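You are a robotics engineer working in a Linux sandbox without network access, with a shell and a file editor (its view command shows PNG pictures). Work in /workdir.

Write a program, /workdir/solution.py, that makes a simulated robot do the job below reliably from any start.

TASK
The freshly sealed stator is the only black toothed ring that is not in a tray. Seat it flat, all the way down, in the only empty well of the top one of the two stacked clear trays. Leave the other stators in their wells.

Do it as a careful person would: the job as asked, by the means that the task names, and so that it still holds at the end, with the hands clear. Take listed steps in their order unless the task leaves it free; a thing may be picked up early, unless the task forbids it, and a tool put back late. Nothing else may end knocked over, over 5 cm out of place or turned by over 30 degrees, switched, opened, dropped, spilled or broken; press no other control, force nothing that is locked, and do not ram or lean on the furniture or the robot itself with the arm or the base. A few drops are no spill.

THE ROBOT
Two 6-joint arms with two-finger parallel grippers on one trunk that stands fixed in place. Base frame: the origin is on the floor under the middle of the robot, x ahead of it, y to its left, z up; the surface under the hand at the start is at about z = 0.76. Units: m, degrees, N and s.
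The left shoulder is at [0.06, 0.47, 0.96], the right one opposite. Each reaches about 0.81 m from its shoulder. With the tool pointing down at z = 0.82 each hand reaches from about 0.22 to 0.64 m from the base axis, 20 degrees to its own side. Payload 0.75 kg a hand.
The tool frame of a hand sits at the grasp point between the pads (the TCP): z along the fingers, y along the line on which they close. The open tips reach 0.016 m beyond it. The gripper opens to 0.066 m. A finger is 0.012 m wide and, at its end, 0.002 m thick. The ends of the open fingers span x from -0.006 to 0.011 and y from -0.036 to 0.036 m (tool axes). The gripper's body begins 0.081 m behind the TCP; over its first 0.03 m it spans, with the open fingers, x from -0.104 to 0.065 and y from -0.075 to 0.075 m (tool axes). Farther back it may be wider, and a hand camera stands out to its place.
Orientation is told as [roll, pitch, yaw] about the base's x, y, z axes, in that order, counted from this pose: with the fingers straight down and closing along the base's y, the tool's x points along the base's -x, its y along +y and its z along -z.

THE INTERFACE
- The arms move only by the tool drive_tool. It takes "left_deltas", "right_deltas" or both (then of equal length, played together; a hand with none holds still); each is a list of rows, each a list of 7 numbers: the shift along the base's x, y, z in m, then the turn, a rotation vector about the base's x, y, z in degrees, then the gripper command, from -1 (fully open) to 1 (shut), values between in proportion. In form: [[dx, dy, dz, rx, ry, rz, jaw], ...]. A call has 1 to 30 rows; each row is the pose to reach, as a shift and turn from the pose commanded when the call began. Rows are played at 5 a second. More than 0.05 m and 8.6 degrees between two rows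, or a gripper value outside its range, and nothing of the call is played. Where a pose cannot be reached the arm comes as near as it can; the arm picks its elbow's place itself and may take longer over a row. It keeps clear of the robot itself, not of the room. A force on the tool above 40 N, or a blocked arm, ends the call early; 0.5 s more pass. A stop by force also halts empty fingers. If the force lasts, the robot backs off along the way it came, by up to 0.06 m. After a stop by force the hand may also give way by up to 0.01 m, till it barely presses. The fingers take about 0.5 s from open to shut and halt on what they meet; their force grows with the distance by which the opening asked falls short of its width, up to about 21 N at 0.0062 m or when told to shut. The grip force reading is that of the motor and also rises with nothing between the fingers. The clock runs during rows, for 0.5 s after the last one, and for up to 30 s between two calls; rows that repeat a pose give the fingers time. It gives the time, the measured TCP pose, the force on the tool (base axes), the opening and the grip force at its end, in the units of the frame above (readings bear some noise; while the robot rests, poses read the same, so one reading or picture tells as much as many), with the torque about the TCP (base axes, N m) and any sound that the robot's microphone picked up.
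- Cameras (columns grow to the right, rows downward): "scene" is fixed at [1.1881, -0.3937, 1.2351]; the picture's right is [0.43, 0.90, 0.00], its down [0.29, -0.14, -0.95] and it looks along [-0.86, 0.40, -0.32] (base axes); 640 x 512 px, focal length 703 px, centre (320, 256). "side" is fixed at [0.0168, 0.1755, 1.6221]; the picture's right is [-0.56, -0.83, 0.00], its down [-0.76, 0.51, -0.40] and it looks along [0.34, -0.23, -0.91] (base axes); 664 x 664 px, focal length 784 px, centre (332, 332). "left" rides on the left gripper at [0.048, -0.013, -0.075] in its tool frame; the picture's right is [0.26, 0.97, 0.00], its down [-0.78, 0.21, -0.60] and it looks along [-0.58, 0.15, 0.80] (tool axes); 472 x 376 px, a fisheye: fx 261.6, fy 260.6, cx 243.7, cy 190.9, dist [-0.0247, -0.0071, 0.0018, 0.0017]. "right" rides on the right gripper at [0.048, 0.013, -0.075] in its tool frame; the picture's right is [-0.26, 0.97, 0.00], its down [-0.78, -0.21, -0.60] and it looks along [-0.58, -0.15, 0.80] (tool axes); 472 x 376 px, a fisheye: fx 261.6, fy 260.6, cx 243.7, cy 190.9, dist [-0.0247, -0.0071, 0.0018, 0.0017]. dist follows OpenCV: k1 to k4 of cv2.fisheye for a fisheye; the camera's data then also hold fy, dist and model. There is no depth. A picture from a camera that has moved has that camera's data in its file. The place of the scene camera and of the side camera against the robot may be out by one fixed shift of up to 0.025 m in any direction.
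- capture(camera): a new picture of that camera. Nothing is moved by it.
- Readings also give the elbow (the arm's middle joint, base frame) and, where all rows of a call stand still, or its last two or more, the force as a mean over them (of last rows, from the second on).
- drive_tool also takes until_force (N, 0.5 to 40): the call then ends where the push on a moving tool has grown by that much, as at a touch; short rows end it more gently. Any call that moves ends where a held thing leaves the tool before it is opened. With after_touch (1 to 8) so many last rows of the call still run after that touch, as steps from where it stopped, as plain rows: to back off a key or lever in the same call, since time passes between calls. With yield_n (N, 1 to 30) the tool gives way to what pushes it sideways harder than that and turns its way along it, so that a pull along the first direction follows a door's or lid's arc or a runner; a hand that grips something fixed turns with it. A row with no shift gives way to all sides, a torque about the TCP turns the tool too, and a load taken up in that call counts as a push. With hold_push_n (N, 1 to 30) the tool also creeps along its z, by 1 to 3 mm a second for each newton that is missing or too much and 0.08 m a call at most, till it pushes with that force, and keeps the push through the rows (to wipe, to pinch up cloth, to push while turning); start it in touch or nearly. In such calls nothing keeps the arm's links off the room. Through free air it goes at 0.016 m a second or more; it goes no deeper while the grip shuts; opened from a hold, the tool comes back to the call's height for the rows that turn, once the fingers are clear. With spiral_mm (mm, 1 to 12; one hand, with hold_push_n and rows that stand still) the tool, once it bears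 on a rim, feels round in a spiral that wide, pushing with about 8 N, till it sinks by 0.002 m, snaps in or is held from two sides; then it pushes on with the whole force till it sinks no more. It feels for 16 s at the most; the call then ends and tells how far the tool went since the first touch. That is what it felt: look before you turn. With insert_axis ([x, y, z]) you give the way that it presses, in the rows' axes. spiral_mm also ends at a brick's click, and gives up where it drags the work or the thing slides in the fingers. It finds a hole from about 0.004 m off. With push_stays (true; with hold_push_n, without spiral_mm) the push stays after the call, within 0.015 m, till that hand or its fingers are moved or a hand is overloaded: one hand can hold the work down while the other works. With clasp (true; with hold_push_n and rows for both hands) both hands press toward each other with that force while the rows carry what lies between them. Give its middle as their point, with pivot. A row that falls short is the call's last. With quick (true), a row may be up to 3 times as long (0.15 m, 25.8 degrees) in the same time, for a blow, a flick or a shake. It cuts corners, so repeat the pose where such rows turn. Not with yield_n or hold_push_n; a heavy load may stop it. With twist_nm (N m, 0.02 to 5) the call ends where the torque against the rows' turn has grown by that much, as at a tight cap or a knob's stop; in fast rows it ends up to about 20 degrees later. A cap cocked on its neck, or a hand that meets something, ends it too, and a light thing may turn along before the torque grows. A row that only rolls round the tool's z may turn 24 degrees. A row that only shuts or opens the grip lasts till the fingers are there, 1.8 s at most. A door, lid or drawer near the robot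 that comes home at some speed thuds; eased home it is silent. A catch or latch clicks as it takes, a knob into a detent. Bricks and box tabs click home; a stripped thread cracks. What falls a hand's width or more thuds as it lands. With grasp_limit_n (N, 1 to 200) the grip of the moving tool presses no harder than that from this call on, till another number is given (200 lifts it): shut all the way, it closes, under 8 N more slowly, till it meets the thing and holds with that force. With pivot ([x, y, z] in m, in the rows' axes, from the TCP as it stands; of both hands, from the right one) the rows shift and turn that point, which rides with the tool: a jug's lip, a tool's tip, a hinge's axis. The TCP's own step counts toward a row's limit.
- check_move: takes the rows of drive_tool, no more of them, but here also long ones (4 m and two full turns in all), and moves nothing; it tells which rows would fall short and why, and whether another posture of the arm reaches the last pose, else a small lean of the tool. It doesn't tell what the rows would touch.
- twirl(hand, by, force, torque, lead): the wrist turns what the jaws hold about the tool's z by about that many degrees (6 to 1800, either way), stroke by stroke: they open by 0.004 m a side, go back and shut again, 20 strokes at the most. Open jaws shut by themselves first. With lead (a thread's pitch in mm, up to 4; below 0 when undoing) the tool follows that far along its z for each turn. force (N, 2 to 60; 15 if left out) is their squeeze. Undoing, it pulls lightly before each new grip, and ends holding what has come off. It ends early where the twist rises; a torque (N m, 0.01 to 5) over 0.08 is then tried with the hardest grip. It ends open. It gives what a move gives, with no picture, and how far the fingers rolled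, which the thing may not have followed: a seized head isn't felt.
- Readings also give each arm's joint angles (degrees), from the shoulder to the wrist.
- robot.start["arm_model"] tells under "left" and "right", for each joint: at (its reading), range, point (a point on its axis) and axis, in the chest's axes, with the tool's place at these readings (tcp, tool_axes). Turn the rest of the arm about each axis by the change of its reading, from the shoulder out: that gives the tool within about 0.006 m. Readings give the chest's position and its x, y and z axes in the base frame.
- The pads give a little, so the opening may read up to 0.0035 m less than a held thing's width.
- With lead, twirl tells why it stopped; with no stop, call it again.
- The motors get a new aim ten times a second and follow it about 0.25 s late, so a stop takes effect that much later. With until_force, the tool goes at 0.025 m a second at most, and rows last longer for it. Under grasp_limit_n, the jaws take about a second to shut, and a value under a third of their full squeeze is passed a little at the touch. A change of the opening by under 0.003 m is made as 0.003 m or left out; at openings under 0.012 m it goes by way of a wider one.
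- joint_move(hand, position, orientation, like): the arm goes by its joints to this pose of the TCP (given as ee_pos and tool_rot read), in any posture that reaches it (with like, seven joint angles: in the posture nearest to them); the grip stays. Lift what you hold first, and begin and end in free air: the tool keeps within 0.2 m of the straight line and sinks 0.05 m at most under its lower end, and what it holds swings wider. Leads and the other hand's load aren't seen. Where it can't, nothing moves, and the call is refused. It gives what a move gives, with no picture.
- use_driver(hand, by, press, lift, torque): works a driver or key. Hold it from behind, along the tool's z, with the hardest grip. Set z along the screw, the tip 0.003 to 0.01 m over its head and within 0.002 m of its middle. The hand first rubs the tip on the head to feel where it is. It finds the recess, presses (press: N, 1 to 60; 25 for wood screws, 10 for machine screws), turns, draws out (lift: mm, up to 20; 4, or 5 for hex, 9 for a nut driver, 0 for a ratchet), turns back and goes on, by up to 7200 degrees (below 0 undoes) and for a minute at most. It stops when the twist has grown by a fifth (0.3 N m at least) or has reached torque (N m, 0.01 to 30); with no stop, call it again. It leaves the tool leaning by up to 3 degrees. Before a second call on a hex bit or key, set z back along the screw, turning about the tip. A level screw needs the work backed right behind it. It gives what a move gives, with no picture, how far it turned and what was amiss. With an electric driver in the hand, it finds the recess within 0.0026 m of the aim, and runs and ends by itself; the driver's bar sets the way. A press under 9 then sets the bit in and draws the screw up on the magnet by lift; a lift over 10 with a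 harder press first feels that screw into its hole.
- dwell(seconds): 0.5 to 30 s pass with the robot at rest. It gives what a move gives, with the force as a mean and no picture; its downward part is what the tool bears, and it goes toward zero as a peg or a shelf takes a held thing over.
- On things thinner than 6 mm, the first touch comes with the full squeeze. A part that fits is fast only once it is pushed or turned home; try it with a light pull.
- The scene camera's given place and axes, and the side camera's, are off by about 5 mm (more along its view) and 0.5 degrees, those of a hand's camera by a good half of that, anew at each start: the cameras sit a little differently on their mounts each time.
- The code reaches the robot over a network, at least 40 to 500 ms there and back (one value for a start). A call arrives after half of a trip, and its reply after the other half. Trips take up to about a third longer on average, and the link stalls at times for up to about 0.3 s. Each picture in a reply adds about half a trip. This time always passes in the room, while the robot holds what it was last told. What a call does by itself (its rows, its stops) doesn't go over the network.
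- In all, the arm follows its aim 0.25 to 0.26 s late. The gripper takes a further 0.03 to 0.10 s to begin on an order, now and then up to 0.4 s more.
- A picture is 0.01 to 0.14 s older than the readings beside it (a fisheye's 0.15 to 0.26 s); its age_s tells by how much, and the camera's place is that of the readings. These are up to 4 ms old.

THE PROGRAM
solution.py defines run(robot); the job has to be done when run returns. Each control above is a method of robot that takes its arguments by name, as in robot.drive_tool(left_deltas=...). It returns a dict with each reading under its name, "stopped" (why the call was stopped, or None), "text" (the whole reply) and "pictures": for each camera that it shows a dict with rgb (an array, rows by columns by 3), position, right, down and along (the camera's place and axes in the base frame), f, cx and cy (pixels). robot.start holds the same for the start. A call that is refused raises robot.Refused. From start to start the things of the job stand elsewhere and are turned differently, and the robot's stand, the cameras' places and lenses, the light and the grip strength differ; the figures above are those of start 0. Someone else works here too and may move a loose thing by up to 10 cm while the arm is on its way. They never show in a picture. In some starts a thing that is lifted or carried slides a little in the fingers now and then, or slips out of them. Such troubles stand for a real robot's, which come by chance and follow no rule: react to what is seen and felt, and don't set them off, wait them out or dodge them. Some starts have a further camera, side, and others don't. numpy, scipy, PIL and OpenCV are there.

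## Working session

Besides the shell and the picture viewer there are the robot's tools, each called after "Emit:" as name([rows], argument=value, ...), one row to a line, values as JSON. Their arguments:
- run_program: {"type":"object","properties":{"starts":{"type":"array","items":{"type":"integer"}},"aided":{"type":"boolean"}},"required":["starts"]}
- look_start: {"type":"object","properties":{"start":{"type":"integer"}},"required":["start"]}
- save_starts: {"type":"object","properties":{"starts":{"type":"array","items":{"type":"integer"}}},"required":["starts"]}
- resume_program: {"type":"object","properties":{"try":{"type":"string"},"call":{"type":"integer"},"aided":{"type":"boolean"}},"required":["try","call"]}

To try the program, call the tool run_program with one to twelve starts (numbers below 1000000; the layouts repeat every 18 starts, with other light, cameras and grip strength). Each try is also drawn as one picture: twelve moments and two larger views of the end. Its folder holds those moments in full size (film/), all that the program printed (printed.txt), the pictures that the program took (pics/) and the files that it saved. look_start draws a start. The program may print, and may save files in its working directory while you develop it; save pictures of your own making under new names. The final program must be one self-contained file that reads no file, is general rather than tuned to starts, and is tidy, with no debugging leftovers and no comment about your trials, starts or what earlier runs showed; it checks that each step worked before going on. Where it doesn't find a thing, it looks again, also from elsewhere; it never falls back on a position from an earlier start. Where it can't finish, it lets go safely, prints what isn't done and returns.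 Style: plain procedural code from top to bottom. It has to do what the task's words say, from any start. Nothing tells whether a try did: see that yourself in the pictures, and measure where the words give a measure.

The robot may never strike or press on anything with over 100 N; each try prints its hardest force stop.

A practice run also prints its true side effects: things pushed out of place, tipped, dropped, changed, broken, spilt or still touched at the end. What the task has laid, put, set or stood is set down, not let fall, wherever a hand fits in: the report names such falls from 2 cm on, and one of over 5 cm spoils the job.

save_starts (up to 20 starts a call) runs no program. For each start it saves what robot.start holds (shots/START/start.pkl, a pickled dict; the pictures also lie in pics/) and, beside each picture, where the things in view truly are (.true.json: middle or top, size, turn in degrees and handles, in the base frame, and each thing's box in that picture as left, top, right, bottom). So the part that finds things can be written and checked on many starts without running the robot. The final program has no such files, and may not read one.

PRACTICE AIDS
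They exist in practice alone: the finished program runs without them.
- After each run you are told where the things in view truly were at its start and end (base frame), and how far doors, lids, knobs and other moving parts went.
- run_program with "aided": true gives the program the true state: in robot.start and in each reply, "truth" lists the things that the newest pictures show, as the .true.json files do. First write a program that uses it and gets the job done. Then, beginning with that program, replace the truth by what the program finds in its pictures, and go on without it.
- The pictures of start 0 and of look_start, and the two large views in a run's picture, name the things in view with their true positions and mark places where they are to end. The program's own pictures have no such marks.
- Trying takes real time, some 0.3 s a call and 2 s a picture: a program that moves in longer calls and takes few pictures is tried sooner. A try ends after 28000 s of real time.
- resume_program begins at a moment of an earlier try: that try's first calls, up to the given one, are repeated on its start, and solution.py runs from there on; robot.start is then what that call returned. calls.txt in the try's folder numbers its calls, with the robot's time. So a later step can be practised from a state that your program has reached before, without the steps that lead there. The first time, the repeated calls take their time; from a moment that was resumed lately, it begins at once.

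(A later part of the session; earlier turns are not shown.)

Emit:
run_program(starts=[159,141,135,140,100,144], aided=true)

```text
start 159: the program ran to its end; ended at 92 s after 55 calls; force stops 0; side effects: none; picture: runs/034_start159/film.png
truly, at the start (base frame, m): sealed stator middle [0.251, 0.13, 0.773], turned 118.0 degrees; upper tray empty well top [0.4, -0.054, 0.789], turned -90.0 degrees; bare stator middle [0.29, -0.054, 0.802], turned -90.0 degrees; bare stator middle [0.29, -0.175, 0.802], turned -90.0 degrees; bare stator middle [0.288, -0.056, 0.774], turned -109.0 degrees; bare stator middle [0.4, -0.173, 0.802], turned -90.0 degrees; nozzle cap middle [0.47, 0.25, 0.784], turned -90.0 degrees; upper stator tray middle [0.454, -0.175, 0.805], turned -90.0 degrees; bare stator middle [0.29, -0.293, 0.802], turned -90.0 degrees; grooved block middle [0.27, 0.35, 0.765], turned -90.0 degrees; lower stator tray middle [0.453, -0.176, 0.778], turned -90.0 degrees; bare stator middle [0.4, -0.293, 0.802], turned -90.0 degrees; bare stator middle [0.289, -0.296, 0.774], turned 165.0 degrees; bare stator middle [0.51, -0.055, 0.802], turned 160.0 degrees; bare stator middle [0.508, -0.176, 0.802], turned -165.0 degrees; drip pan middle [0.478, 0.31, 0.768], turned -89.0 degrees
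truly, at the end (base frame, m): sealed stator middle [0.4, -0.051, 0.802], turned 137.0 degrees; upper tray empty well top [0.398, -0.055, 0.789], turned -90.0 degrees; bare stator middle [0.289, -0.054, 0.802], turned -90.0 degrees; grooved block middle [0.27, 0.35, 0.765], turned -90.0 degrees; bare stator middle [0.289, -0.176, 0.802], turned -90.0 degrees; bare stator middle [0.399, -0.173, 0.802], turned -90.0 degrees; bare stator middle [0.288, -0.056, 0.774], turned -109.0 degrees; upper stator tray middle [0.453, -0.175, 0.805], turned -90.0 degrees; bare stator middle [0.509, -0.055, 0.802], turned 160.0 degrees; lower stator tray middle [0.453, -0.176, 0.778], turned -90.0 degrees; bare stator middle [0.508, -0.175, 0.802], turned -165.0 degrees; nozzle cap middle [0.47, 0.25, 0.784], turned -90.0 degrees; bare stator middle [0.508, -0.055, 0.774], turned -7.0 degrees; bare stator middle [0.29, -0.294, 0.802], turned -90.0 degrees; drip pan middle [0.478, 0.31, 0.768], turned -89.0 degrees; bare stator middle [0.4, -0.293, 0.802], turned -90.0 degrees
  is_seated -> True off [ 2.8  4.9 -3.5]
Done: the sealed stator lies flat in the well, level with its neighbours.
cpu 25 s

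start 141: the program ran to its end; ended at 197 s after 111 calls; force stops 0; side effects: none; picture: runs/034_start141/film.png
truly, at the start (base frame, m): sealed stator middle [0.251, 0.13, 0.773], turned 118.0 degrees; upper tray empty well top [0.4, -0.054, 0.789], turned -90.0 degrees; bare stator middle [0.29, -0.175, 0.802], turned -90.0 degrees; bare stator middle [0.4, -0.173, 0.802], turned -90.0 degrees; bare stator middle [0.29, -0.054, 0.802], turned -90.0 degrees; upper stator tray middle [0.454, -0.175, 0.805], turned -90.0 degrees; bare stator middle [0.288, -0.056, 0.774], turned -109.0 degrees; bare stator middle [0.29, -0.293, 0.802], turned -90.0 degrees; lower stator tray middle [0.453, -0.176, 0.778], turned -90.0 degrees; bare stator middle [0.4, -0.293, 0.802], turned -90.0 degrees; bare stator middle [0.508, -0.176, 0.802], turned -165.0 degrees; bare stator middle [0.51, -0.055, 0.802], turned 160.0 degrees; bare stator middle [0.289, -0.296, 0.774], turned 165.0 degrees; bare stator middle [0.399, -0.296, 0.774], turned -144.0 degrees; bare stator middle [0.509, -0.175, 0.774], turned 130.0 degrees; bare stator middle [0.508, -0.055, 0.774], turned -7.0 degrees
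truly, at the end (base frame, m): sealed stator middle [0.398, -0.054, 0.802], turned 145.0 degrees; upper tray empty well top [0.402, -0.054, 0.789], turned -91.0 degrees; bare stator middle [0.291, -0.053, 0.802], turned -90.0 degrees; bare stator middle [0.291, -0.174, 0.802], turned -90.0 degrees; grooved block middle [0.27, 0.35, 0.765], turned -90.0 degrees; bare stator middle [0.4, -0.172, 0.802], turned -90.0 degrees; bare stator middle [0.288, -0.056, 0.774], turned -109.0 degrees; upper stator tray middle [0.455, -0.174, 0.805], turned -91.0 degrees; bare stator middle [0.511, -0.055, 0.802], turned 160.0 degrees; lower stator tray middle [0.453, -0.176, 0.778], turned -90.0 degrees; bare stator middle [0.509, -0.175, 0.802], turned -165.0 degrees; nozzle cap middle [0.47, 0.25, 0.784], turned -90.0 degrees; bare stator middle [0.508, -0.055, 0.774], turned -7.0 degrees; bare stator middle [0.29, -0.292, 0.802], turned -90.0 degrees; bare stator middle [0.4, -0.292, 0.802], turned -90.0 degrees; drip pan middle [0.478, 0.31, 0.768], turned -89.0 degrees
  is_seated -> True off [-1.3  0.7 -3.4]
Done: the sealed stator lies flat in the well, level with its neighbours.
cpu 42 s

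start 135: the program ran to its end; ended at 94 s after 49 calls; force stops 0; side effects: none; picture: runs/034_start135/film.png
truly, at the start (base frame, m): sealed stator middle [0.264, 0.108, 0.773], turned -134.0 degrees; upper tray empty well top [0.4, -0.104, 0.789], turned -90.0 degrees; bare stator middle [0.29, -0.104, 0.802], turned -90.0 degrees; bare stator middle [0.29, -0.225, 0.802], turned -90.0 degrees; bare stator middle [0.4, -0.223, 0.802], turned -90.0 degrees; bare stator middle [0.288, -0.106, 0.774], turned -109.0 degrees; upper stator tray middle [0.454, -0.225, 0.805], turned -90.0 degrees; nozzle cap middle [0.47, 0.2, 0.784], turned -90.0 degrees; lower stator tray middle [0.453, -0.226, 0.778], turned -90.0 degrees; bare stator middle [0.51, -0.105, 0.802], turned 160.0 degrees; bare stator middle [0.29, -0.343, 0.802], turned -90.0 degrees; grooved block middle [0.27, 0.3, 0.765], turned -90.0 degrees; bare stator middle [0.508, -0.226, 0.802], turned -165.0 degrees; bare stator middle [0.4, -0.343, 0.802], turned -90.0 degrees; drip pan middle [0.478, 0.26, 0.768], turned -89.0 degrees; bare stator middle [0.508, -0.105, 0.774], turned -7.0 degrees
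truly, at the end (base frame, m): sealed stator middle [0.401, -0.106, 0.802], turned 106.0 degrees; upper tray empty well top [0.397, -0.107, 0.789], turned -89.0 degrees; bare stator middle [0.288, -0.106, 0.802], turned -90.0 degrees; bare stator middle [0.289, -0.228, 0.802], turned -89.0 degrees; grooved block middle [0.27, 0.3, 0.765], turned -90.0 degrees; bare stator middle [0.288, -0.106, 0.774], turned -109.0 degrees; bare stator middle [0.399, -0.225, 0.802], turned -89.0 degrees; upper stator tray middle [0.453, -0.227, 0.805], turned -89.0 degrees; bare stator middle [0.508, -0.106, 0.802], turned 161.0 degrees; lower stator tray middle [0.453, -0.226, 0.778], turned -90.0 degrees; bare stator middle [0.507, -0.226, 0.802], turned -164.0 degrees; bare stator middle [0.508, -0.105, 0.774], turned -7.0 degrees; rag middle [0.311, 0.499, 0.769], its own corners [[0.231, 0.51, 0.761], [0.24, 0.42, 0.767], [0.399, 0.51, 0.766], [0.377, 0.562, 0.76]], 59% lying open; bare stator middle [0.29, -0.346, 0.802], turned -89.0 degrees; bare stator middle [0.4, -0.345, 0.802], turned -89.0 degrees; bare stator middle [0.509, -0.225, 0.774], turned 130.0 degrees
truly, parts that move: test button slides from 0 (shut) to 4 (open) mm: -0 at the start, -0 to -0 on the way, -0 at the end
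  is_seated -> True off [ 5.3  0.9 -2.8]
Done: the sealed stator lies flat in the well, level with its neighbours.
cpu 27 s

start 140: the program ran to its end; ended at 88 s after 52 calls; force stops 0; side effects: none; picture: runs/034_start140/film.png
truly, at the start (base frame, m): sealed stator middle [0.271, 0.056, 0.773], turned 83.0 degrees; upper tray empty well top [0.4, -0.154, 0.789], turned -90.0 degrees; nozzle cap middle [0.47, 0.15, 0.784], turned -90.0 degrees; grooved block middle [0.27, 0.25, 0.765], turned -90.0 degrees; drip pan middle [0.478, 0.21, 0.768], turned -89.0 degrees; bare stator middle [0.29, -0.154, 0.802], turned -90.0 degrees; sealant tube middle [0.562, 0.01, 0.77], turned 0.0 degrees; bare stator middle [0.288, -0.156, 0.774], turned -109.0 degrees; bare stator middle [0.29, -0.275, 0.802], turned -90.0 degrees; bare stator middle [0.4, -0.273, 0.802], turned -90.0 degrees; bare stator middle [0.51, -0.155, 0.802], turned 160.0 degrees; upper stator tray middle [0.454, -0.275, 0.805], turned -90.0 degrees; bare stator middle [0.508, -0.155, 0.774], turned -7.0 degrees; lower stator tray middle [0.453, -0.276, 0.778], turned -90.0 degrees; bare stator middle [0.508, -0.276, 0.802], turned -165.0 degrees; bare stator middle [0.29, -0.393, 0.802], turned -90.0 degrees
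truly, at the end (base frame, m): sealed stator middle [0.396, -0.153, 0.802], turned 13.0 degrees; upper tray empty well top [0.396, -0.158, 0.789], turned -89.0 degrees; bare stator middle [0.287, -0.158, 0.802], turned -89.0 degrees; bare stator middle [0.289, -0.279, 0.802], turned -89.0 degrees; grooved block middle [0.27, 0.25, 0.765], turned -90.0 degrees; bare stator middle [0.288, -0.156, 0.774], turned -109.0 degrees; bare stator middle [0.399, -0.276, 0.802], turned -89.0 degrees; upper stator tray middle [0.453, -0.277, 0.805], turned -89.0 degrees; rag middle [0.311, 0.449, 0.769], its own corners [[0.231, 0.46, 0.761], [0.24, 0.37, 0.767], [0.399, 0.46, 0.766], [0.377, 0.512, 0.76]], 59% lying open; bare stator middle [0.507, -0.156, 0.802], turned 161.0 degrees; lower stator tray middle [0.453, -0.276, 0.778], turned -90.0 degrees; bare stator middle [0.507, -0.277, 0.802], turned -164.0 degrees; bare stator middle [0.508, -0.155, 0.774], turned -7.0 degrees; bare stator middle [0.29, -0.397, 0.802], turned -89.0 degrees; bare stator middle [0.4, -0.396, 0.802], turned -89.0 degrees; bare stator middle [0.508, -0.275, 0.774], turned 130.0 degrees
  is_seated -> True off [ 0.9  4.2 -2.7]
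Done: the sealed stator lies flat in the well, level with its neighbours.
cpu 27 s

start 100: the program ran to its end; ended at 234 s after 121 calls; force stops 0; side effects: none; picture: runs/034_start100/film.png
truly, at the start (base frame, m): sealed stator middle [0.374, 0.058, 0.773], turned -111.0 degrees; upper tray empty well top [0.4, -0.104, 0.789], turned -90.0 degrees; bare stator middle [0.29, -0.104, 0.802], turned -90.0 degrees; bare stator middle [0.29, -0.225, 0.802], turned -90.0 degrees; bare stator middle [0.4, -0.223, 0.802], turned -90.0 degrees; bare stator middle [0.288, -0.106, 0.774], turned -109.0 degrees; upper stator tray middle [0.455, -0.224, 0.805], turned -90.0 degrees; lower stator tray middle [0.454, -0.226, 0.778], turned -90.0 degrees; bare stator middle [0.29, -0.343, 0.802], turned -90.0 degrees; bare stator middle [0.51, -0.105, 0.802], turned 160.0 degrees; bare stator middle [0.508, -0.225, 0.802], turned -165.0 degrees; bare stator middle [0.4, -0.343, 0.802], turned -90.0 degrees; nozzle cap middle [0.47, 0.2, 0.784], turned -90.0 degrees; bare stator middle [0.289, -0.346, 0.774], turned 165.0 degrees; bare stator middle [0.508, -0.105, 0.774], turned -7.0 degrees; bare stator middle [0.509, -0.225, 0.774], turned 130.0 degrees
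truly, at the end (base frame, m): sealed stator middle [0.402, -0.102, 0.802], turned -83.0 degrees; upper tray empty well top [0.403, -0.103, 0.789], turned -91.0 degrees; bare stator middle [0.291, -0.341, 0.802], turned -91.0 degrees; bare stator middle [0.292, -0.223, 0.802], turned -91.0 degrees; bare stator middle [0.289, -0.345, 0.774], turned 165.0 degrees; bare stator middle [0.401, -0.341, 0.802], turned -91.0 degrees; bare stator middle [0.402, -0.221, 0.802], turned -91.0 degrees; nozzle cap middle [0.47, 0.2, 0.784], turned -90.0 degrees; bare stator middle [0.399, -0.345, 0.774], turned -144.0 degrees; bare stator middle [0.293, -0.102, 0.802], turned -91.0 degrees; upper stator tray middle [0.457, -0.223, 0.805], turned -91.0 degrees; drip pan middle [0.477, 0.26, 0.768], turned -88.0 degrees; bare stator middle [0.29, -0.104, 0.774], turned -109.0 degrees; lower stator tray middle [0.454, -0.225, 0.778], turned -90.0 degrees; grooved block middle [0.27, 0.3, 0.765], turned -90.0 degrees; sealant tube middle [0.562, 0.06, 0.77], turned 0.0 degrees
STOP t48 in drive/move at [0.347, 0.0756, 0.8676] F [-7.6, -14.0, -2.8]: stopped in row 7 (right hand): the held thing left the tool; the commanded 
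STOP t90 in drive/move at [0.3757, 0.1091, 0.8237] F [-5.3, 5.7, -0.4]: stopped in row 4 (left hand): the held thing left the tool; the commanded p
  is_seated -> True off [ 3.1  1.8 -6. ]
Done: the sealed stator lies flat in the well, level with its neighbours.
cpu 45 s

start 144: the program ran to its end; ended at 66 s after 39 calls; force stops 0; side effects: none; picture: runs/034_start144/film.png
truly, at the start (base frame, m): sealed stator middle [0.267, 0.091, 0.773], turned -167.0 degrees; upper tray empty well top [0.4, -0.104, 0.789], turned -90.0 degrees; bare stator middle [0.29, -0.104, 0.802], turned -90.0 degrees; bare stator middle [0.29, -0.225, 0.802], turned -90.0 degrees; bare stator middle [0.4, -0.223, 0.802], turned -90.0 degrees; bare stator middle [0.288, -0.106, 0.774], turned -109.0 degrees; upper stator tray middle [0.454, -0.225, 0.805], turned -90.0 degrees; nozzle cap middle [0.47, 0.2, 0.784], turned -90.0 degrees; bare stator middle [0.51, -0.105, 0.802], turned 160.0 degrees; lower stator tray middle [0.453, -0.226, 0.778], turned -90.0 degrees; bare stator middle [0.508, -0.226, 0.802], turned -165.0 degrees; grooved block middle [0.27, 0.3, 0.765], turned -90.0 degrees; bare stator middle [0.29, -0.343, 0.802], turned -90.0 degrees; bare stator middle [0.4, -0.343, 0.802], turned -90.0 degrees; bare stator middle [0.508, -0.105, 0.774], turned -7.0 degrees; drip pan middle [0.478, 0.26, 0.768], turned -89.0 degrees
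truly, at the end (base frame, m): sealed stator middle [0.399, -0.101, 0.802], turned 174.0 degrees; upper tray empty well top [0.4, -0.104, 0.789], turned -90.0 degrees; bare stator middle [0.29, -0.104, 0.802], turned -90.0 degrees; bare stator middle [0.29, -0.225, 0.802], turned -90.0 degrees; grooved block middle [0.27, 0.3, 0.765], turned -90.0 degrees; bare stator middle [0.288, -0.106, 0.774], turned -109.0 degrees; bare stator middle [0.4, -0.223, 0.802], turned -90.0 degrees; upper stator tray middle [0.455, -0.225, 0.805], turned -90.0 degrees; bare stator middle [0.51, -0.105, 0.802], turned 160.0 degrees; lower stator tray middle [0.453, -0.226, 0.778], turned -90.0 degrees; bare stator middle [0.508, -0.226, 0.802], turned -165.0 degrees; bare stator middle [0.508, -0.105, 0.774], turned -7.0 degrees; rag middle [0.311, 0.499, 0.769], its own corners [[0.231, 0.51, 0.761], [0.24, 0.42, 0.767], [0.399, 0.51, 0.766], [0.377, 0.562, 0.76]], 59% lying open; bare stator middle [0.29, -0.343, 0.802], turned -90.0 degrees; bare stator middle [0.4, -0.343, 0.802], turned -90.0 degrees; bare stator middle [0.509, -0.225, 0.774], turned 130.0 degrees
truly, parts that move: test button slides from 0 (shut) to 4 (open) mm: -0 at the start, -0 to -0 on the way, -0 at the end
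  is_seated -> True off [ 0.6  4.7 -2.1]
Done: the sealed stator lies flat in the well, level with its neighbours.
cpu 20 s
```

```bash
cd /workdir; cp main.py solution.py; grep -n "print(\|truth\|open(" solution.py; python3 - <<'E'
import ast,re
src=open('/workdir/solution.py').read(); t=ast.parse(src)
names=[n.name for n in t.body if isinstance(n,ast.FunctionDef)]
for n in t.body:
    if isinstance(n,ast.Assign): names+=[x.id for tg in n.targets for x in ast.walk(tg) if isinstance(x,ast.Name)]
    if isinstance(n,(ast.Import,ast.ImportFrom)): names+=[a.asname or a.name for a in n.names]
print('unused:',[n for n in names if len(re.findall(r'\b'+n+r'\b',src))<2], len(src.splitlines()))
E
```

```text
687:        print(f"The {hand} hand has no hold on the stator.")
1036:        print("Not done: found no tray of stators with one empty well.")
1041:        print(f"Not done: {amiss}.")
1043:        print("Not done: the sealed stator is seated, but a thing beside the tray is out of place.")
1045:        print("Done: the sealed stator lies flat in the well, level with its neighbours.")
unused: ['run'] 1045
```

Emit:
run_program(starts=[1006,1007,1008,1009,1010,1011,1012,1013,1014,1015,1016,1017])

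```text
start 1006: the program ran to its end; ended at 83 s after 48 calls; force stops 0; side effects: none; picture: runs/035_start1006/film.png
truly, at the start (base frame, m): sealed stator middle [0.268, 0.066, 0.773], turned 35.0 degrees; upper tray empty well top [0.4, -0.154, 0.789], turned -90.0 degrees; bare stator middle [0.29, -0.154, 0.802], turned -90.0 degrees; bare stator middle [0.288, -0.156, 0.774], turned -109.0 degrees; bare stator middle [0.29, -0.275, 0.802], turned -90.0 degrees; grooved block middle [0.27, 0.25, 0.765], turned -90.0 degrees; bare stator middle [0.4, -0.273, 0.802], turned -90.0 degrees; nozzle cap middle [0.47, 0.15, 0.784], turned -90.0 degrees; upper stator tray middle [0.455, -0.274, 0.805], turned -90.0 degrees; bare stator middle [0.51, -0.155, 0.802], turned 160.0 degrees; drip pan middle [0.477, 0.21, 0.768], turned -88.0 degrees; lower stator tray middle [0.454, -0.276, 0.778], turned -90.0 degrees; bare stator middle [0.29, -0.393, 0.802], turned -90.0 degrees; bare stator middle [0.508, -0.155, 0.774], turned -7.0 degrees; bare stator middle [0.508, -0.275, 0.802], turned -165.0 degrees; bare stator middle [0.289, -0.396, 0.774], turned 165.0 degrees
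truly, at the end (base frame, m): sealed stator middle [0.398, -0.154, 0.802], turned -86.0 degrees; upper tray empty well top [0.397, -0.157, 0.789], turned -89.0 degrees; bare stator middle [0.288, -0.157, 0.802], turned -89.0 degrees; bare stator middle [0.289, -0.278, 0.802], turned -89.0 degrees; bare stator middle [0.288, -0.156, 0.774], turned -109.0 degrees; grooved block middle [0.27, 0.25, 0.765], turned -90.0 degrees; bare stator middle [0.399, -0.275, 0.802], turned -89.0 degrees; upper stator tray middle [0.453, -0.277, 0.805], turned -89.0 degrees; rag middle [0.311, 0.449, 0.769], its own corners [[0.231, 0.46, 0.761], [0.24, 0.37, 0.767], [0.399, 0.46, 0.766], [0.377, 0.513, 0.76]], 59% lying open; bare stator middle [0.508, -0.156, 0.802], turned 161.0 degrees; lower stator tray middle [0.454, -0.275, 0.778], turned -90.0 degrees; bare stator middle [0.507, -0.276, 0.802], turned -164.0 degrees; bare stator middle [0.508, -0.155, 0.774], turned -7.0 degrees; bare stator middle [0.29, -0.396, 0.802], turned -89.0 degrees; bare stator middle [0.4, -0.395, 0.802], turned -89.0 degrees; bare stator middle [0.509, -0.275, 0.774], turned 130.0 degrees
Done: the sealed stator lies flat in the well, level with its neighbours.

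start 1007: the program ran to its end; ended at 140 s after 71 calls; force stops 0; side effects: none; picture: runs/035_start1007/film.png
truly, at the start (base frame, m): sealed stator middle [0.288, 0.084, 0.773], turned 28.0 degrees; upper tray empty well top [0.4, -0.104, 0.789], turned -90.0 degrees; bare stator middle [0.29, -0.104, 0.802], turned -90.0 degrees; bare stator middle [0.29, -0.225, 0.802], turned -90.0 degrees; bare stator middle [0.4, -0.223, 0.802], turned -90.0 degrees; bare stator middle [0.288, -0.106, 0.774], turned -109.0 degrees; upper stator tray middle [0.455, -0.224, 0.805], turned -90.0 degrees; lower stator tray middle [0.454, -0.226, 0.778], turned -90.0 degrees; bare stator middle [0.51, -0.105, 0.802], turned 160.0 degrees; bare stator middle [0.29, -0.343, 0.802], turned -90.0 degrees; bare stator middle [0.508, -0.225, 0.802], turned -165.0 degrees; nozzle cap middle [0.47, 0.2, 0.784], turned -90.0 degrees; bare stator middle [0.4, -0.343, 0.802], turned -90.0 degrees; bare stator middle [0.508, -0.105, 0.774], turned -7.0 degrees; bare stator middle [0.509, -0.225, 0.774], turned 130.0 degrees; bare stator middle [0.289, -0.346, 0.774], turned 165.0 degrees
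truly, at the end (base frame, m): sealed stator middle [0.402, -0.103, 0.802], turned -83.0 degrees; upper tray empty well top [0.4, -0.104, 0.789], turned -90.0 degrees; bare stator middle [0.29, -0.343, 0.802], turned -90.0 degrees; bare stator middle [0.29, -0.225, 0.802], turned -90.0 degrees; bare stator middle [0.289, -0.346, 0.774], turned 165.0 degrees; bare stator middle [0.4, -0.343, 0.802], turned -90.0 degrees; bare stator middle [0.4, -0.223, 0.802], turned -90.0 degrees; nozzle cap middle [0.47, 0.2, 0.784], turned -90.0 degrees; bare stator middle [0.399, -0.346, 0.774], turned -144.0 degrees; bare stator middle [0.29, -0.104, 0.802], turned -90.0 degrees; upper stator tray middle [0.455, -0.225, 0.805], turned -90.0 degrees; drip pan middle [0.477, 0.26, 0.768], turned -88.0 degrees; bare stator middle [0.288, -0.106, 0.774], turned -109.0 degrees; lower stator tray middle [0.454, -0.225, 0.778], turned -90.0 degrees; grooved block middle [0.27, 0.3, 0.765], turned -90.0 degrees; sealant tube middle [0.562, 0.06, 0.77], turned 0.0 degrees
The right hand has no hold on the stator.
Done: the sealed stator lies flat in the well, level with its neighbours.

start 1008: the program ran to its end; ended at 58 s after 37 calls; force stops 0; side effects: none; picture: runs/035_start1008/film.png
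truly, at the start (base frame, m): sealed stator middle [0.267, 0.091, 0.773], turned -167.0 degrees; upper tray empty well top [0.4, -0.104, 0.789], turned -90.0 degrees; bare stator middle [0.29, -0.104, 0.802], turned -90.0 degrees; bare stator middle [0.29, -0.225, 0.802], turned -90.0 degrees; bare stator middle [0.4, -0.223, 0.802], turned -90.0 degrees; bare stator middle [0.288, -0.106, 0.774], turned -109.0 degrees; upper stator tray middle [0.454, -0.225, 0.805], turned -90.0 degrees; lower stator tray middle [0.453, -0.226, 0.778], turned -90.0 degrees; bare stator middle [0.51, -0.105, 0.802], turned 160.0 degrees; nozzle cap middle [0.47, 0.2, 0.784], turned -90.0 degrees; bare stator middle [0.508, -0.226, 0.802], turned -165.0 degrees; bare stator middle [0.29, -0.343, 0.802], turned -90.0 degrees; bare stator middle [0.4, -0.343, 0.802], turned -90.0 degrees; bare stator middle [0.508, -0.105, 0.774], turned -7.0 degrees; bare stator middle [0.509, -0.225, 0.774], turned 130.0 degrees; bare stator middle [0.289, -0.346, 0.774], turned 165.0 degrees
truly, at the end (base frame, m): sealed stator middle [0.401, -0.106, 0.802], turned 106.0 degrees; upper tray empty well top [0.397, -0.107, 0.789], turned -89.0 degrees; bare stator middle [0.288, -0.106, 0.802], turned -90.0 degrees; bare stator middle [0.289, -0.228, 0.802], turned -89.0 degrees; bare stator middle [0.288, -0.106, 0.774], turned -109.0 degrees; bare stator middle [0.399, -0.225, 0.802], turned -89.0 degrees; grooved block middle [0.27, 0.3, 0.765], turned -90.0 degrees; upper stator tray middle [0.453, -0.227, 0.805], turned -89.0 degrees; bare stator middle [0.508, -0.106, 0.802], turned 161.0 degrees; lower stator tray middle [0.453, -0.226, 0.778], turned -90.0 degrees; bare stator middle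 [0.507, -0.227, 0.802], turned -164.0 degrees; bare stator middle [0.508, -0.105, 0.774], turned -7.0 degrees; rag middle [0.311, 0.499, 0.769], its own corners [[0.231, 0.51, 0.761], [0.24, 0.42, 0.767], [0.399, 0.51, 0.766], [0.377, 0.562, 0.76]], 59% lying open; bare stator middle [0.29, -0.346, 0.802], turned -89.0 degrees; bare stator middle [0.4, -0.345, 0.802], turned -89.0 degrees; bare stator middle [0.509, -0.226, 0.774], turned 130.0 degrees
truly, parts that move: test button slides from 0 (shut) to 4 (open) mm: -0 at the start, -0 to -0 on the way, -0 at the end
Done: the sealed stator lies flat in the well, level with its neighbours.

start 1009: the program ran to its end; ended at 140 s after 82 calls; force stops 0; side effects: none; picture: runs/035_start1009/film.png
truly, at the start (base frame, m): sealed stator middle [0.294, 0.05, 0.773], turned 56.0 degrees; upper tray empty well top [0.45, -0.104, 0.789], turned -90.0 degrees; bare stator middle [0.34, -0.225, 0.802], turned -90.0 degrees; bare stator middle [0.34, -0.104, 0.802], turned -90.0 degrees; grooved block middle [0.32, 0.3, 0.765], turned -90.0 degrees; nozzle cap middle [0.52, 0.2, 0.784], turned -90.0 degrees; bare stator middle [0.338, -0.106, 0.774], turned -109.0 degrees; bare stator middle [0.45, -0.223, 0.802], turned -90.0 degrees; bare stator middle [0.34, -0.343, 0.802], turned -90.0 degrees; upper stator tray middle [0.505, -0.224, 0.805], turned -90.0 degrees; bare stator middle [0.339, -0.346, 0.774], turned 165.0 degrees; drip pan middle [0.527, 0.26, 0.768], turned -88.0 degrees; bare stator middle [0.45, -0.343, 0.802], turned -90.0 degrees; lower stator tray middle [0.504, -0.226, 0.778], turned -90.0 degrees; bare stator middle [0.449, -0.346, 0.774], turned -144.0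 degrees; bare stator middle [0.558, -0.225, 0.802], turned -165.0 degrees
truly, at the end (base frame, m): sealed stator middle [0.449, -0.103, 0.802], turned 59.0 degrees; upper tray empty well top [0.445, -0.105, 0.789], turned -89.0 degrees; bare stator middle [0.338, -0.105, 0.802], turned -89.0 degrees; bare stator middle [0.339, -0.226, 0.802], turned -89.0 degrees; bare stator middle [0.448, -0.224, 0.802], turned -89.0 degrees; bare stator middle [0.338, -0.106, 0.774], turned -109.0 degrees; grooved block middle [0.32, 0.3, 0.765], turned -90.0 degrees; upper stator tray middle [0.502, -0.225, 0.805], turned -89.0 degrees; bare stator middle [0.558, -0.105, 0.802], turned 160.0 degrees; lower stator tray middle [0.503, -0.226, 0.778], turned -90.0 degrees; bare stator middle [0.557, -0.225, 0.802], turned -165.0 degrees; bare stator middle [0.558, -0.105, 0.774], turned -7.0 degrees; bare stator middle [0.339, -0.345, 0.802], turned -89.0 degrees; bare stator middle [0.449, -0.344, 0.802], turned -89.0 degrees; bare stator middle [0.559, -0.225, 0.774], turned 130.0 degrees; rag middle [0.361, 0.499, 0.769], its own corners [[0.281, 0.51, 0.761], [0.29, 0.42, 0.767], [0.449, 0.51, 0.766], [0.427, 0.563, 0.76]], 59% lying open
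Done: the sealed stator lies flat in the well, level with its neighbours.

start 1010: the program ran to its end; ended at 111 s after 66 calls; force stops 0; side effects: none; picture: runs/035_start1010/film.png
truly, at the start (base frame, m): sealed stator middle [0.378, 0.071, 0.773], turned 70.0 degrees; upper tray empty well top [0.4, -0.104, 0.789], turned -90.0 degrees; bare stator middle [0.29, -0.104, 0.802], turned -90.0 degrees; bare stator middle [0.29, -0.225, 0.802], turned -90.0 degrees; bare stator middle [0.4, -0.223, 0.802], turned -90.0 degrees; bare stator middle [0.288, -0.106, 0.774], turned -109.0 degrees; upper stator tray middle [0.455, -0.224, 0.805], turned -90.0 degrees; nozzle cap middle [0.47, 0.2, 0.784], turned -90.0 degrees; bare stator middle [0.51, -0.105, 0.802], turned 160.0 degrees; lower stator tray middle [0.454, -0.226, 0.778], turned -90.0 degrees; bare stator middle [0.508, -0.225, 0.802], turned -165.0 degrees; bare stator middle [0.29, -0.343, 0.802], turned -90.0 degrees; bare stator middle [0.508, -0.105, 0.774], turned -7.0 degrees; grooved block middle [0.27, 0.3, 0.765], turned -90.0 degrees; bare stator middle [0.4, -0.343, 0.802], turned -90.0 degrees; drip pan middle [0.477, 0.26, 0.768], turned -88.0 degrees
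truly, at the end (base frame, m): sealed stator middle [0.402, -0.105, 0.802], turned -32.0 degrees; upper tray empty well top [0.397, -0.107, 0.789], turned -90.0 degrees; bare stator middle [0.288, -0.106, 0.802], turned -90.0 degrees; bare stator middle [0.289, -0.227, 0.802], turned -90.0 degrees; bare stator middle [0.288, -0.106, 0.774], turned -109.0 degrees; bare stator middle [0.399, -0.225, 0.802], turned -90.0 degrees; grooved block middle [0.27, 0.3, 0.765], turned -90.0 degrees; upper stator tray middle [0.453, -0.226, 0.805], turned -90.0 degrees; bare stator middle [0.508, -0.105, 0.802], turned 161.0 degrees; lower stator tray middle [0.454, -0.226, 0.778], turned -90.0 degrees; bare stator middle [0.507, -0.226, 0.802], turned -164.0 degrees; bare stator middle [0.508, -0.105, 0.774], turned -7.0 degrees; bare stator middle [0.29, -0.345, 0.802], turned -90.0 degrees; rag middle [0.311, 0.499, 0.769], its own corners [[0.231, 0.51, 0.761], [0.24, 0.42, 0.767], [0.399, 0.51, 0.766], [0.377, 0.563, 0.76]], 59% lying open; bare stator middle [0.4, -0.345, 0.802], turned -89.0 degrees; bare stator middle [0.509, -0.225, 0.774], turned 130.0 degrees
Done: the sealed stator lies flat in the well, level with its neighbours.

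start 1011: the program ran to its end; ended at 108 s after 59 calls; force stops 0; side effects: none; picture: runs/035_start1011/film.png
truly, at the start (base frame, m): sealed stator middle [0.3, 0.08, 0.773], turned 14.0 degrees; upper tray empty well top [0.45, -0.104, 0.789], turned -90.0 degrees; bare stator middle [0.34, -0.104, 0.802], turned -90.0 degrees; bare stator middle [0.34, -0.225, 0.802], turned -90.0 degrees; bare stator middle [0.338, -0.106, 0.774], turned -109.0 degrees; bare stator middle [0.45, -0.223, 0.802], turned -90.0 degrees; nozzle cap middle [0.52, 0.2, 0.784], turned -90.0 degrees; grooved block middle [0.32, 0.3, 0.765], turned -90.0 degrees; upper stator tray middle [0.504, -0.225, 0.805], turned -90.0 degrees; bare stator middle [0.34, -0.343, 0.802], turned -90.0 degrees; lower stator tray middle [0.503, -0.226, 0.778], turned -90.0 degrees; drip pan middle [0.528, 0.26, 0.768], turned -89.0 degrees; bare stator middle [0.56, -0.105, 0.802], turned 160.0 degrees; bare stator middle [0.339, -0.346, 0.774], turned 165.0 degrees; bare stator middle [0.45, -0.343, 0.802], turned -90.0 degrees; bare stator middle [0.558, -0.226, 0.802], turned -165.0 degrees
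truly, at the end (base frame, m): sealed stator middle [0.451, -0.1, 0.802], turned -14.0 degrees; upper tray empty well top [0.451, -0.105, 0.789], turned -90.0 degrees; bare stator middle [0.34, -0.104, 0.802], turned -90.0 degrees; bare stator middle [0.34, -0.225, 0.802], turned -90.0 degrees; bare stator middle [0.338, -0.106, 0.774], turned -109.0 degrees; grooved block middle [0.32, 0.3, 0.765], turned -90.0 degrees; bare stator middle [0.45, -0.223, 0.802], turned -90.0 degrees; upper stator tray middle [0.505, -0.225, 0.805], turned -90.0 degrees; bare stator middle [0.56, -0.105, 0.802], turned 160.0 degrees; lower stator tray middle [0.503, -0.226, 0.778], turned -90.0 degrees; bare stator middle [0.558, -0.226, 0.802], turned -165.0 degrees; bare stator middle [0.558, -0.105, 0.774], turned -7.0 degrees; bare stator middle [0.34, -0.343, 0.802], turned -90.0 degrees; bare stator middle [0.559, -0.225, 0.774], turned 130.0 degrees; bare stator middle [0.45, -0.343, 0.802], turned -90.0 degrees; rag middle [0.361, 0.499, 0.769], its own corners [[0.281, 0.51, 0.761], [0.29, 0.42, 0.767], [0.449, 0.51, 0.766], [0.427, 0.562, 0.76]], 59% lying open
Done: the sealed stator lies flat in the well, level with its neighbours.

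start 1012: the program ran to its end; ended at 154 s after 88 calls; force stops 0; side effects: none; picture: runs/035_start1012/film.png
truly, at the start (base frame, m): sealed stator middle [0.258, 0.2, 0.773], turned -42.0 degrees; upper tray empty well top [0.4, -0.054, 0.789], turned -90.0 degrees; nozzle cap middle [0.47, 0.25, 0.784], turned -90.0 degrees; drip pan middle [0.478, 0.31, 0.768], turned -89.0 degrees; bare stator middle [0.29, -0.054, 0.802], turned -90.0 degrees; bare stator middle [0.288, -0.056, 0.774], turned -109.0 degrees; bare stator middle [0.29, -0.175, 0.802], turned -90.0 degrees; solvent spray trigger middle [0.7, 0.521, 0.985], turned to -0.0 degrees (shut 0.0, open 20.0); parts brush middle [0.67, 0.35, 0.777], turned -82.0 degrees; bare stator middle [0.4, -0.173, 0.802], turned -90.0 degrees; grooved block middle [0.27, 0.35, 0.765], turned -90.0 degrees; solvent spray middle [0.705, 0.485, 0.895], turned -82.0 degrees; upper stator tray middle [0.454, -0.175, 0.805], turned -90.0 degrees; test button middle [0.46, 0.62, 0.814], slid to -0.0 (shut 0.0, open 0.004); bare stator middle [0.51, -0.055, 0.802], turned 160.0 degrees; wash beaker middle [0.7, 0.22, 0.807], turned -90.0 degrees
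truly, at the end (base frame, m): sealed stator middle [0.403, -0.054, 0.802], turned -34.0 degrees; upper tray empty well top [0.399, -0.055, 0.789], turned -90.0 degrees; bare stator middle [0.29, -0.054, 0.802], turned -90.0 degrees; bare stator middle [0.29, -0.175, 0.802], turned -90.0 degrees; bare stator middle [0.288, -0.056, 0.774], turned -109.0 degrees; bare stator middle [0.4, -0.173, 0.802], turned -90.0 degrees; grooved block middle [0.27, 0.35, 0.765], turned -90.0 degrees; upper stator tray middle [0.454, -0.175, 0.805], turned -90.0 degrees; bare stator middle [0.51, -0.055, 0.802], turned 160.0 degrees; lower stator tray middle [0.453, -0.176, 0.778], turned -90.0 degrees; bare stator middle [0.508, -0.175, 0.802], turned -165.0 degrees; bare stator middle [0.508, -0.055, 0.774], turned -7.0 degrees; bare stator middle [0.29, -0.293, 0.802], turned -90.0 degrees; nozzle cap middle [0.47, 0.25, 0.784], turned -90.0 degrees; bare stator middle [0.4, -0.293, 0.802], turned -90.0 degrees; bare stator middle [0.509, -0.175, 0.774], turned 130.0 degrees
truly, parts that move: solvent spray trigger turns from 0 (shut) to 20 (open) degrees: -0 at the start, -0 to -0 on the way, -0 at the end; test button slides from 0 (shut) to 4 (open) mm: -0 at the start, -0 to -0 on the way, -0 at the end
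Done: the sealed stator lies flat in the well, level with its neighbours.

start 1013: the program ran to its end; ended at 108 s after 67 calls; force stops 0; side effects: none; picture: runs/035_start1013/film.png
truly, at the start (base frame, m): sealed stator middle [0.234, 0.134, 0.773], turned -5.0 degrees; upper tray empty well top [0.4, -0.104, 0.789], turned -90.0 degrees; bare stator middle [0.29, -0.104, 0.802], turned -90.0 degrees; bare stator middle [0.288, -0.106, 0.774], turned -109.0 degrees; bare stator middle [0.29, -0.225, 0.802], turned -90.0 degrees; bare stator middle [0.4, -0.223, 0.802], turned -90.0 degrees; upper stator tray middle [0.455, -0.224, 0.805], turned -90.0 degrees; bare stator middle [0.51, -0.105, 0.802], turned 160.0 degrees; lower stator tray middle [0.454, -0.226, 0.778], turned -90.0 degrees; bare stator middle [0.508, -0.105, 0.774], turned -7.0 degrees; bare stator middle [0.508, -0.225, 0.802], turned -165.0 degrees; bare stator middle [0.509, -0.225, 0.774], turned 130.0 degrees; bare stator middle [0.29, -0.343, 0.802], turned -90.0 degrees; bare stator middle [0.4, -0.343, 0.802], turned -90.0 degrees; grooved block middle [0.27, 0.3, 0.765], turned -90.0 degrees; nozzle cap middle [0.47, 0.2, 0.784], turned -90.0 degrees
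truly, at the end (base frame, m): sealed stator middle [0.402, -0.104, 0.802], turned 8.0 degrees; upper tray empty well top [0.397, -0.105, 0.789], turned -90.0 degrees; bare stator middle [0.287, -0.106, 0.802], turned -89.0 degrees; bare stator middle [0.288, -0.227, 0.802], turned -89.0 degrees; grooved block middle [0.27, 0.3, 0.765], turned -90.0 degrees; bare stator middle [0.398, -0.224, 0.802], turned -89.0 degrees; bare stator middle [0.288, -0.106, 0.774], turned -109.0 degrees; upper stator tray middle [0.453, -0.225, 0.805], turned -90.0 degrees; bare stator middle [0.507, -0.104, 0.802], turned 161.0 degrees; lower stator tray middle [0.453, -0.226, 0.778], turned -90.0 degrees; bare stator middle [0.507, -0.225, 0.802], turned -164.0 degrees; bare stator middle [0.508, -0.105, 0.774], turned -7.0 degrees; bare stator middle [0.29, -0.345, 0.802], turned -89.0 degrees; rag middle [0.311, 0.499, 0.769], its own corners [[0.231, 0.51, 0.761], [0.24, 0.42, 0.767], [0.399, 0.51, 0.766], [0.377, 0.563, 0.76]], 59% lying open; bare stator middle [0.399, -0.344, 0.802], turned -89.0 degrees; bare stator middle [0.509, -0.225, 0.774], turned 130.0 degrees
Done: the sealed stator lies flat in the well, level with its neighbours.

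start 1014: the program ran to its end; ended at 195 s after 99 calls; force stops 0; side effects: none; picture: runs/035_start1014/film.png
truly, at the start (base frame, m): sealed stator middle [0.333, 0.073, 0.773], turned -95.0 degrees; upper tray empty well top [0.45, -0.104, 0.789], turned -90.0 degrees; nozzle cap middle [0.52, 0.2, 0.784], turned -90.0 degrees; bare stator middle [0.34, -0.104, 0.802], turned -90.0 degrees; grooved block middle [0.32, 0.3, 0.765], turned -90.0 degrees; bare stator middle [0.34, -0.225, 0.802], turned -90.0 degrees; drip pan middle [0.527, 0.26, 0.768], turned -88.0 degrees; bare stator middle [0.338, -0.106, 0.774], turned -109.0 degrees; bare stator middle [0.45, -0.223, 0.802], turned -90.0 degrees; sealant tube middle [0.612, 0.06, 0.77], turned 0.0 degrees; upper stator tray middle [0.505, -0.224, 0.805], turned -90.0 degrees; bare stator middle [0.34, -0.343, 0.802], turned -90.0 degrees; lower stator tray middle [0.504, -0.226, 0.778], turned -90.0 degrees; bare stator middle [0.56, -0.105, 0.802], turned 160.0 degrees; bare stator middle [0.45, -0.343, 0.802], turned -90.0 degrees; bare stator middle [0.339, -0.346, 0.774], turned 165.0 degrees
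truly, at the end (base frame, m): sealed stator middle [0.451, -0.106, 0.802], turned -85.0 degrees; upper tray empty well top [0.446, -0.105, 0.789], turned -90.0 degrees; bare stator middle [0.34, -0.345, 0.802], turned -89.0 degrees; bare stator middle [0.338, -0.227, 0.802], turned -89.0 degrees; bare stator middle [0.339, -0.346, 0.774], turned 165.0 degrees; bare stator middle [0.45, -0.344, 0.802], turned -89.0 degrees; bare stator middle [0.448, -0.224, 0.802], turned -89.0 degrees; nozzle cap middle [0.52, 0.2, 0.784], turned -90.0 degrees; bare stator middle [0.338, -0.106, 0.802], turned -89.0 degrees; bare stator middle [0.449, -0.346, 0.774], turned -144.0 degrees; grooved block middle [0.32, 0.3, 0.765], turned -90.0 degrees; bare stator middle [0.338, -0.106, 0.774], turned -109.0 degrees; upper stator tray middle [0.502, -0.225, 0.805], turned -90.0 degrees; drip pan middle [0.527, 0.26, 0.768], turned -88.0 degrees; lower stator tray middle [0.503, -0.226, 0.778], turned -90.0 degrees; sealant tube middle [0.612, 0.06, 0.77], turned 0.0 degrees
The right hand has no hold on the stator.
Done: the sealed stator lies flat in the well, level with its neighbours.

start 1015: the program ran to its end; ended at 140 s after 80 calls; force stops 0; side effects: none; picture: runs/035_start1015/film.png
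truly, at the start (base frame, m): sealed stator middle [0.385, 0.041, 0.773], turned 125.0 degrees; upper tray empty well top [0.45, -0.104, 0.789], turned -90.0 degrees; bare stator middle [0.45, -0.223, 0.802], turned -90.0 degrees; bare stator middle [0.45, -0.343, 0.802], turned -90.0 degrees; upper stator tray middle [0.505, -0.224, 0.805], turned -90.0 degrees; bare stator middle [0.34, -0.225, 0.802], turned -90.0 degrees; bare stator middle [0.34, -0.343, 0.802], turned -90.0 degrees; bare stator middle [0.558, -0.225, 0.802], turned -165.0 degrees; lower stator tray middle [0.504, -0.226, 0.778], turned -90.0 degrees; bare stator middle [0.449, -0.346, 0.774], turned -144.0 degrees; bare stator middle [0.56, -0.345, 0.802], turned 70.0 degrees; bare stator middle [0.339, -0.346, 0.774], turned 165.0 degrees; bare stator middle [0.559, -0.225, 0.774], turned 130.0 degrees; bare stator middle [0.559, -0.345, 0.774], turned -93.0 degrees; bare stator middle [0.34, -0.104, 0.802], turned -90.0 degrees; bare stator middle [0.56, -0.105, 0.802], turned 160.0 degrees
truly, at the end (base frame, m): sealed stator middle [0.451, -0.103, 0.802], turned 145.0 degrees; upper tray empty well top [0.447, -0.105, 0.789], turned -90.0 degrees; bare stator middle [0.337, -0.106, 0.802], turned -89.0 degrees; bare stator middle [0.338, -0.227, 0.802], turned -89.0 degrees; grooved block middle [0.32, 0.3, 0.765], turned -90.0 degrees; bare stator middle [0.448, -0.224, 0.802], turned -89.0 degrees; bare stator middle [0.338, -0.106, 0.774], turned -109.0 degrees; upper stator tray middle [0.503, -0.225, 0.805], turned -90.0 degrees; bare stator middle [0.557, -0.105, 0.802], turned 161.0 degrees; lower stator tray middle [0.503, -0.226, 0.778], turned -90.0 degrees; bare stator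 middle [0.556, -0.225, 0.802], turned -164.0 degrees; bare stator middle [0.558, -0.105, 0.774], turned -7.0 degrees; bare stator middle [0.34, -0.345, 0.802], turned -89.0 degrees; rag middle [0.361, 0.499, 0.769], its own corners [[0.281, 0.51, 0.761], [0.29, 0.42, 0.767], [0.449, 0.51, 0.766], [0.427, 0.563, 0.76]], 59% lying open; bare stator middle [0.45, -0.344, 0.802], turned -89.0 degrees; bare stator middle [0.559, -0.225, 0.774], turned 130.0 degrees
Done: the sealed stator lies flat in the well, level with its neighbours.

start 1016: the program ran to its end; ended at 202 s after 97 calls; force stops 0; side effects: none; picture: runs/035_start1016/film.png
truly, at the start (base frame, m): sealed stator middle [0.382, 0.071, 0.773], turned -63.0 degrees; upper tray empty well top [0.45, -0.104, 0.789], turned -90.0 degrees; bare stator middle [0.34, -0.104, 0.802], turned -90.0 degrees; bare stator middle [0.34, -0.225, 0.802], turned -90.0 degrees; nozzle cap middle [0.52, 0.2, 0.784], turned -90.0 degrees; grooved block middle [0.32, 0.3, 0.765], turned -90.0 degrees; bare stator middle [0.338, -0.106, 0.774], turned -109.0 degrees; bare stator middle [0.45, -0.223, 0.802], turned -90.0 degrees; bare stator middle [0.34, -0.343, 0.802], turned -90.0 degrees; drip pan middle [0.528, 0.26, 0.768], turned -89.0 degrees; upper stator tray middle [0.504, -0.225, 0.805], turned -90.0 degrees; sealant tube middle [0.612, 0.06, 0.77], turned 0.0 degrees; bare stator middle [0.339, -0.346, 0.774], turned 165.0 degrees; bare stator middle [0.45, -0.343, 0.802], turned -90.0 degrees; lower stator tray middle [0.503, -0.226, 0.778], turned -90.0 degrees; bare stator middle [0.56, -0.105, 0.802], turned 160.0 degrees
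truly, at the end (base frame, m): sealed stator middle [0.449, -0.107, 0.802], turned -166.0 degrees; upper tray empty well top [0.447, -0.107, 0.789], turned -89.0 degrees; bare stator middle [0.34, -0.346, 0.802], turned -89.0 degrees; bare stator middle [0.339, -0.228, 0.802], turned -89.0 degrees; bare stator middle [0.339, -0.346, 0.774], turned 165.0 degrees; nozzle cap middle [0.52, 0.2, 0.784], turned -90.0 degrees; bare stator middle [0.45, -0.345, 0.802], turned -89.0 degrees; bare stator middle [0.449, -0.225, 0.802], turned -89.0 degrees; bare stator middle [0.338, -0.107, 0.802], turned -89.0 degrees; grooved block middle [0.32, 0.3, 0.765], turned -90.0 degrees; bare stator middle [0.449, -0.346, 0.774], turned -144.0 degrees; bare stator middle [0.338, -0.106, 0.774], turned -109.0 degrees; drip pan middle [0.528, 0.26, 0.768], turned -89.0 degrees; upper stator tray middle [0.503, -0.226, 0.805], turned -89.0 degrees; lower stator tray middle [0.503, -0.226, 0.778], turned -90.0 degrees; sealant tube middle [0.612, 0.06, 0.77], turned 0.0 degrees
The left hand has no hold on the stator.
Done: the sealed stator lies flat in the well, level with its neighbours.

start 1017: the program ran to its end; ended at 229 s after 131 calls; force stops 0; side effects: none; picture: runs/035_start1017/film.png
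truly, at the start (base frame, m): sealed stator middle [0.264, 0.108, 0.773], turned -134.0 degrees; upper tray empty well top [0.4, -0.104, 0.789], turned -90.0 degrees; bare stator middle [0.29, -0.104, 0.802], turned -90.0 degrees; bare stator middle [0.29, -0.225, 0.802], turned -90.0 degrees; bare stator middle [0.4, -0.223, 0.802], turned -90.0 degrees; bare stator middle [0.288, -0.106, 0.774], turned -109.0 degrees; upper stator tray middle [0.455, -0.224, 0.805], turned -90.0 degrees; lower stator tray middle [0.454, -0.226, 0.778], turned -90.0 degrees; bare stator middle [0.29, -0.343, 0.802], turned -90.0 degrees; bare stator middle [0.51, -0.105, 0.802], turned 160.0 degrees; bare stator middle [0.508, -0.225, 0.802], turned -165.0 degrees; bare stator middle [0.4, -0.343, 0.802], turned -90.0 degrees; bare stator middle [0.289, -0.346, 0.774], turned 165.0 degrees; bare stator middle [0.508, -0.105, 0.774], turned -7.0 degrees; bare stator middle [0.509, -0.225, 0.774], turned 130.0 degrees; bare stator middle [0.399, -0.346, 0.774], turned -144.0 degrees
truly, at the end (base frame, m): sealed stator middle [0.402, -0.107, 0.802], turned 137.0 degrees; upper tray empty well top [0.399, -0.106, 0.789], turned -90.0 degrees; bare stator middle [0.29, -0.344, 0.802], turned -90.0 degrees; bare stator middle [0.29, -0.226, 0.802], turned -90.0 degrees; bare stator middle [0.289, -0.346, 0.774], turned 165.0 degrees; bare stator middle [0.4, -0.344, 0.802], turned -90.0 degrees; nozzle cap middle [0.47, 0.2, 0.784], turned -90.0 degrees; bare stator middle [0.4, -0.224, 0.802], turned -90.0 degrees; bare stator middle [0.399, -0.346, 0.774], turned -144.0 degrees; bare stator middle [0.289, -0.105, 0.802], turned -90.0 degrees; upper stator tray middle [0.454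, -0.225, 0.805], turned -90.0 degrees; drip pan middle [0.477, 0.26, 0.768], turned -88.0 degrees; bare stator middle [0.288, -0.106, 0.774], turned -109.0 degrees; lower stator tray middle [0.454, -0.226, 0.778], turned -90.0 degrees; grooved block middle [0.27, 0.3, 0.765], turned -90.0 degrees; sealant tube middle [0.562, 0.06, 0.77], turned 0.0 degrees
truly, parts that move: test button slides from 0 (shut) to 4 (open) mm: -0 at the start, -0 to -0 on the way, -0 at the end
The right hand has no hold on the stator.
The left hand has no hold on the stator.
The right hand has no hold on the stator.
Done: the sealed stator lies flat in the well, level with its neighbours.
```

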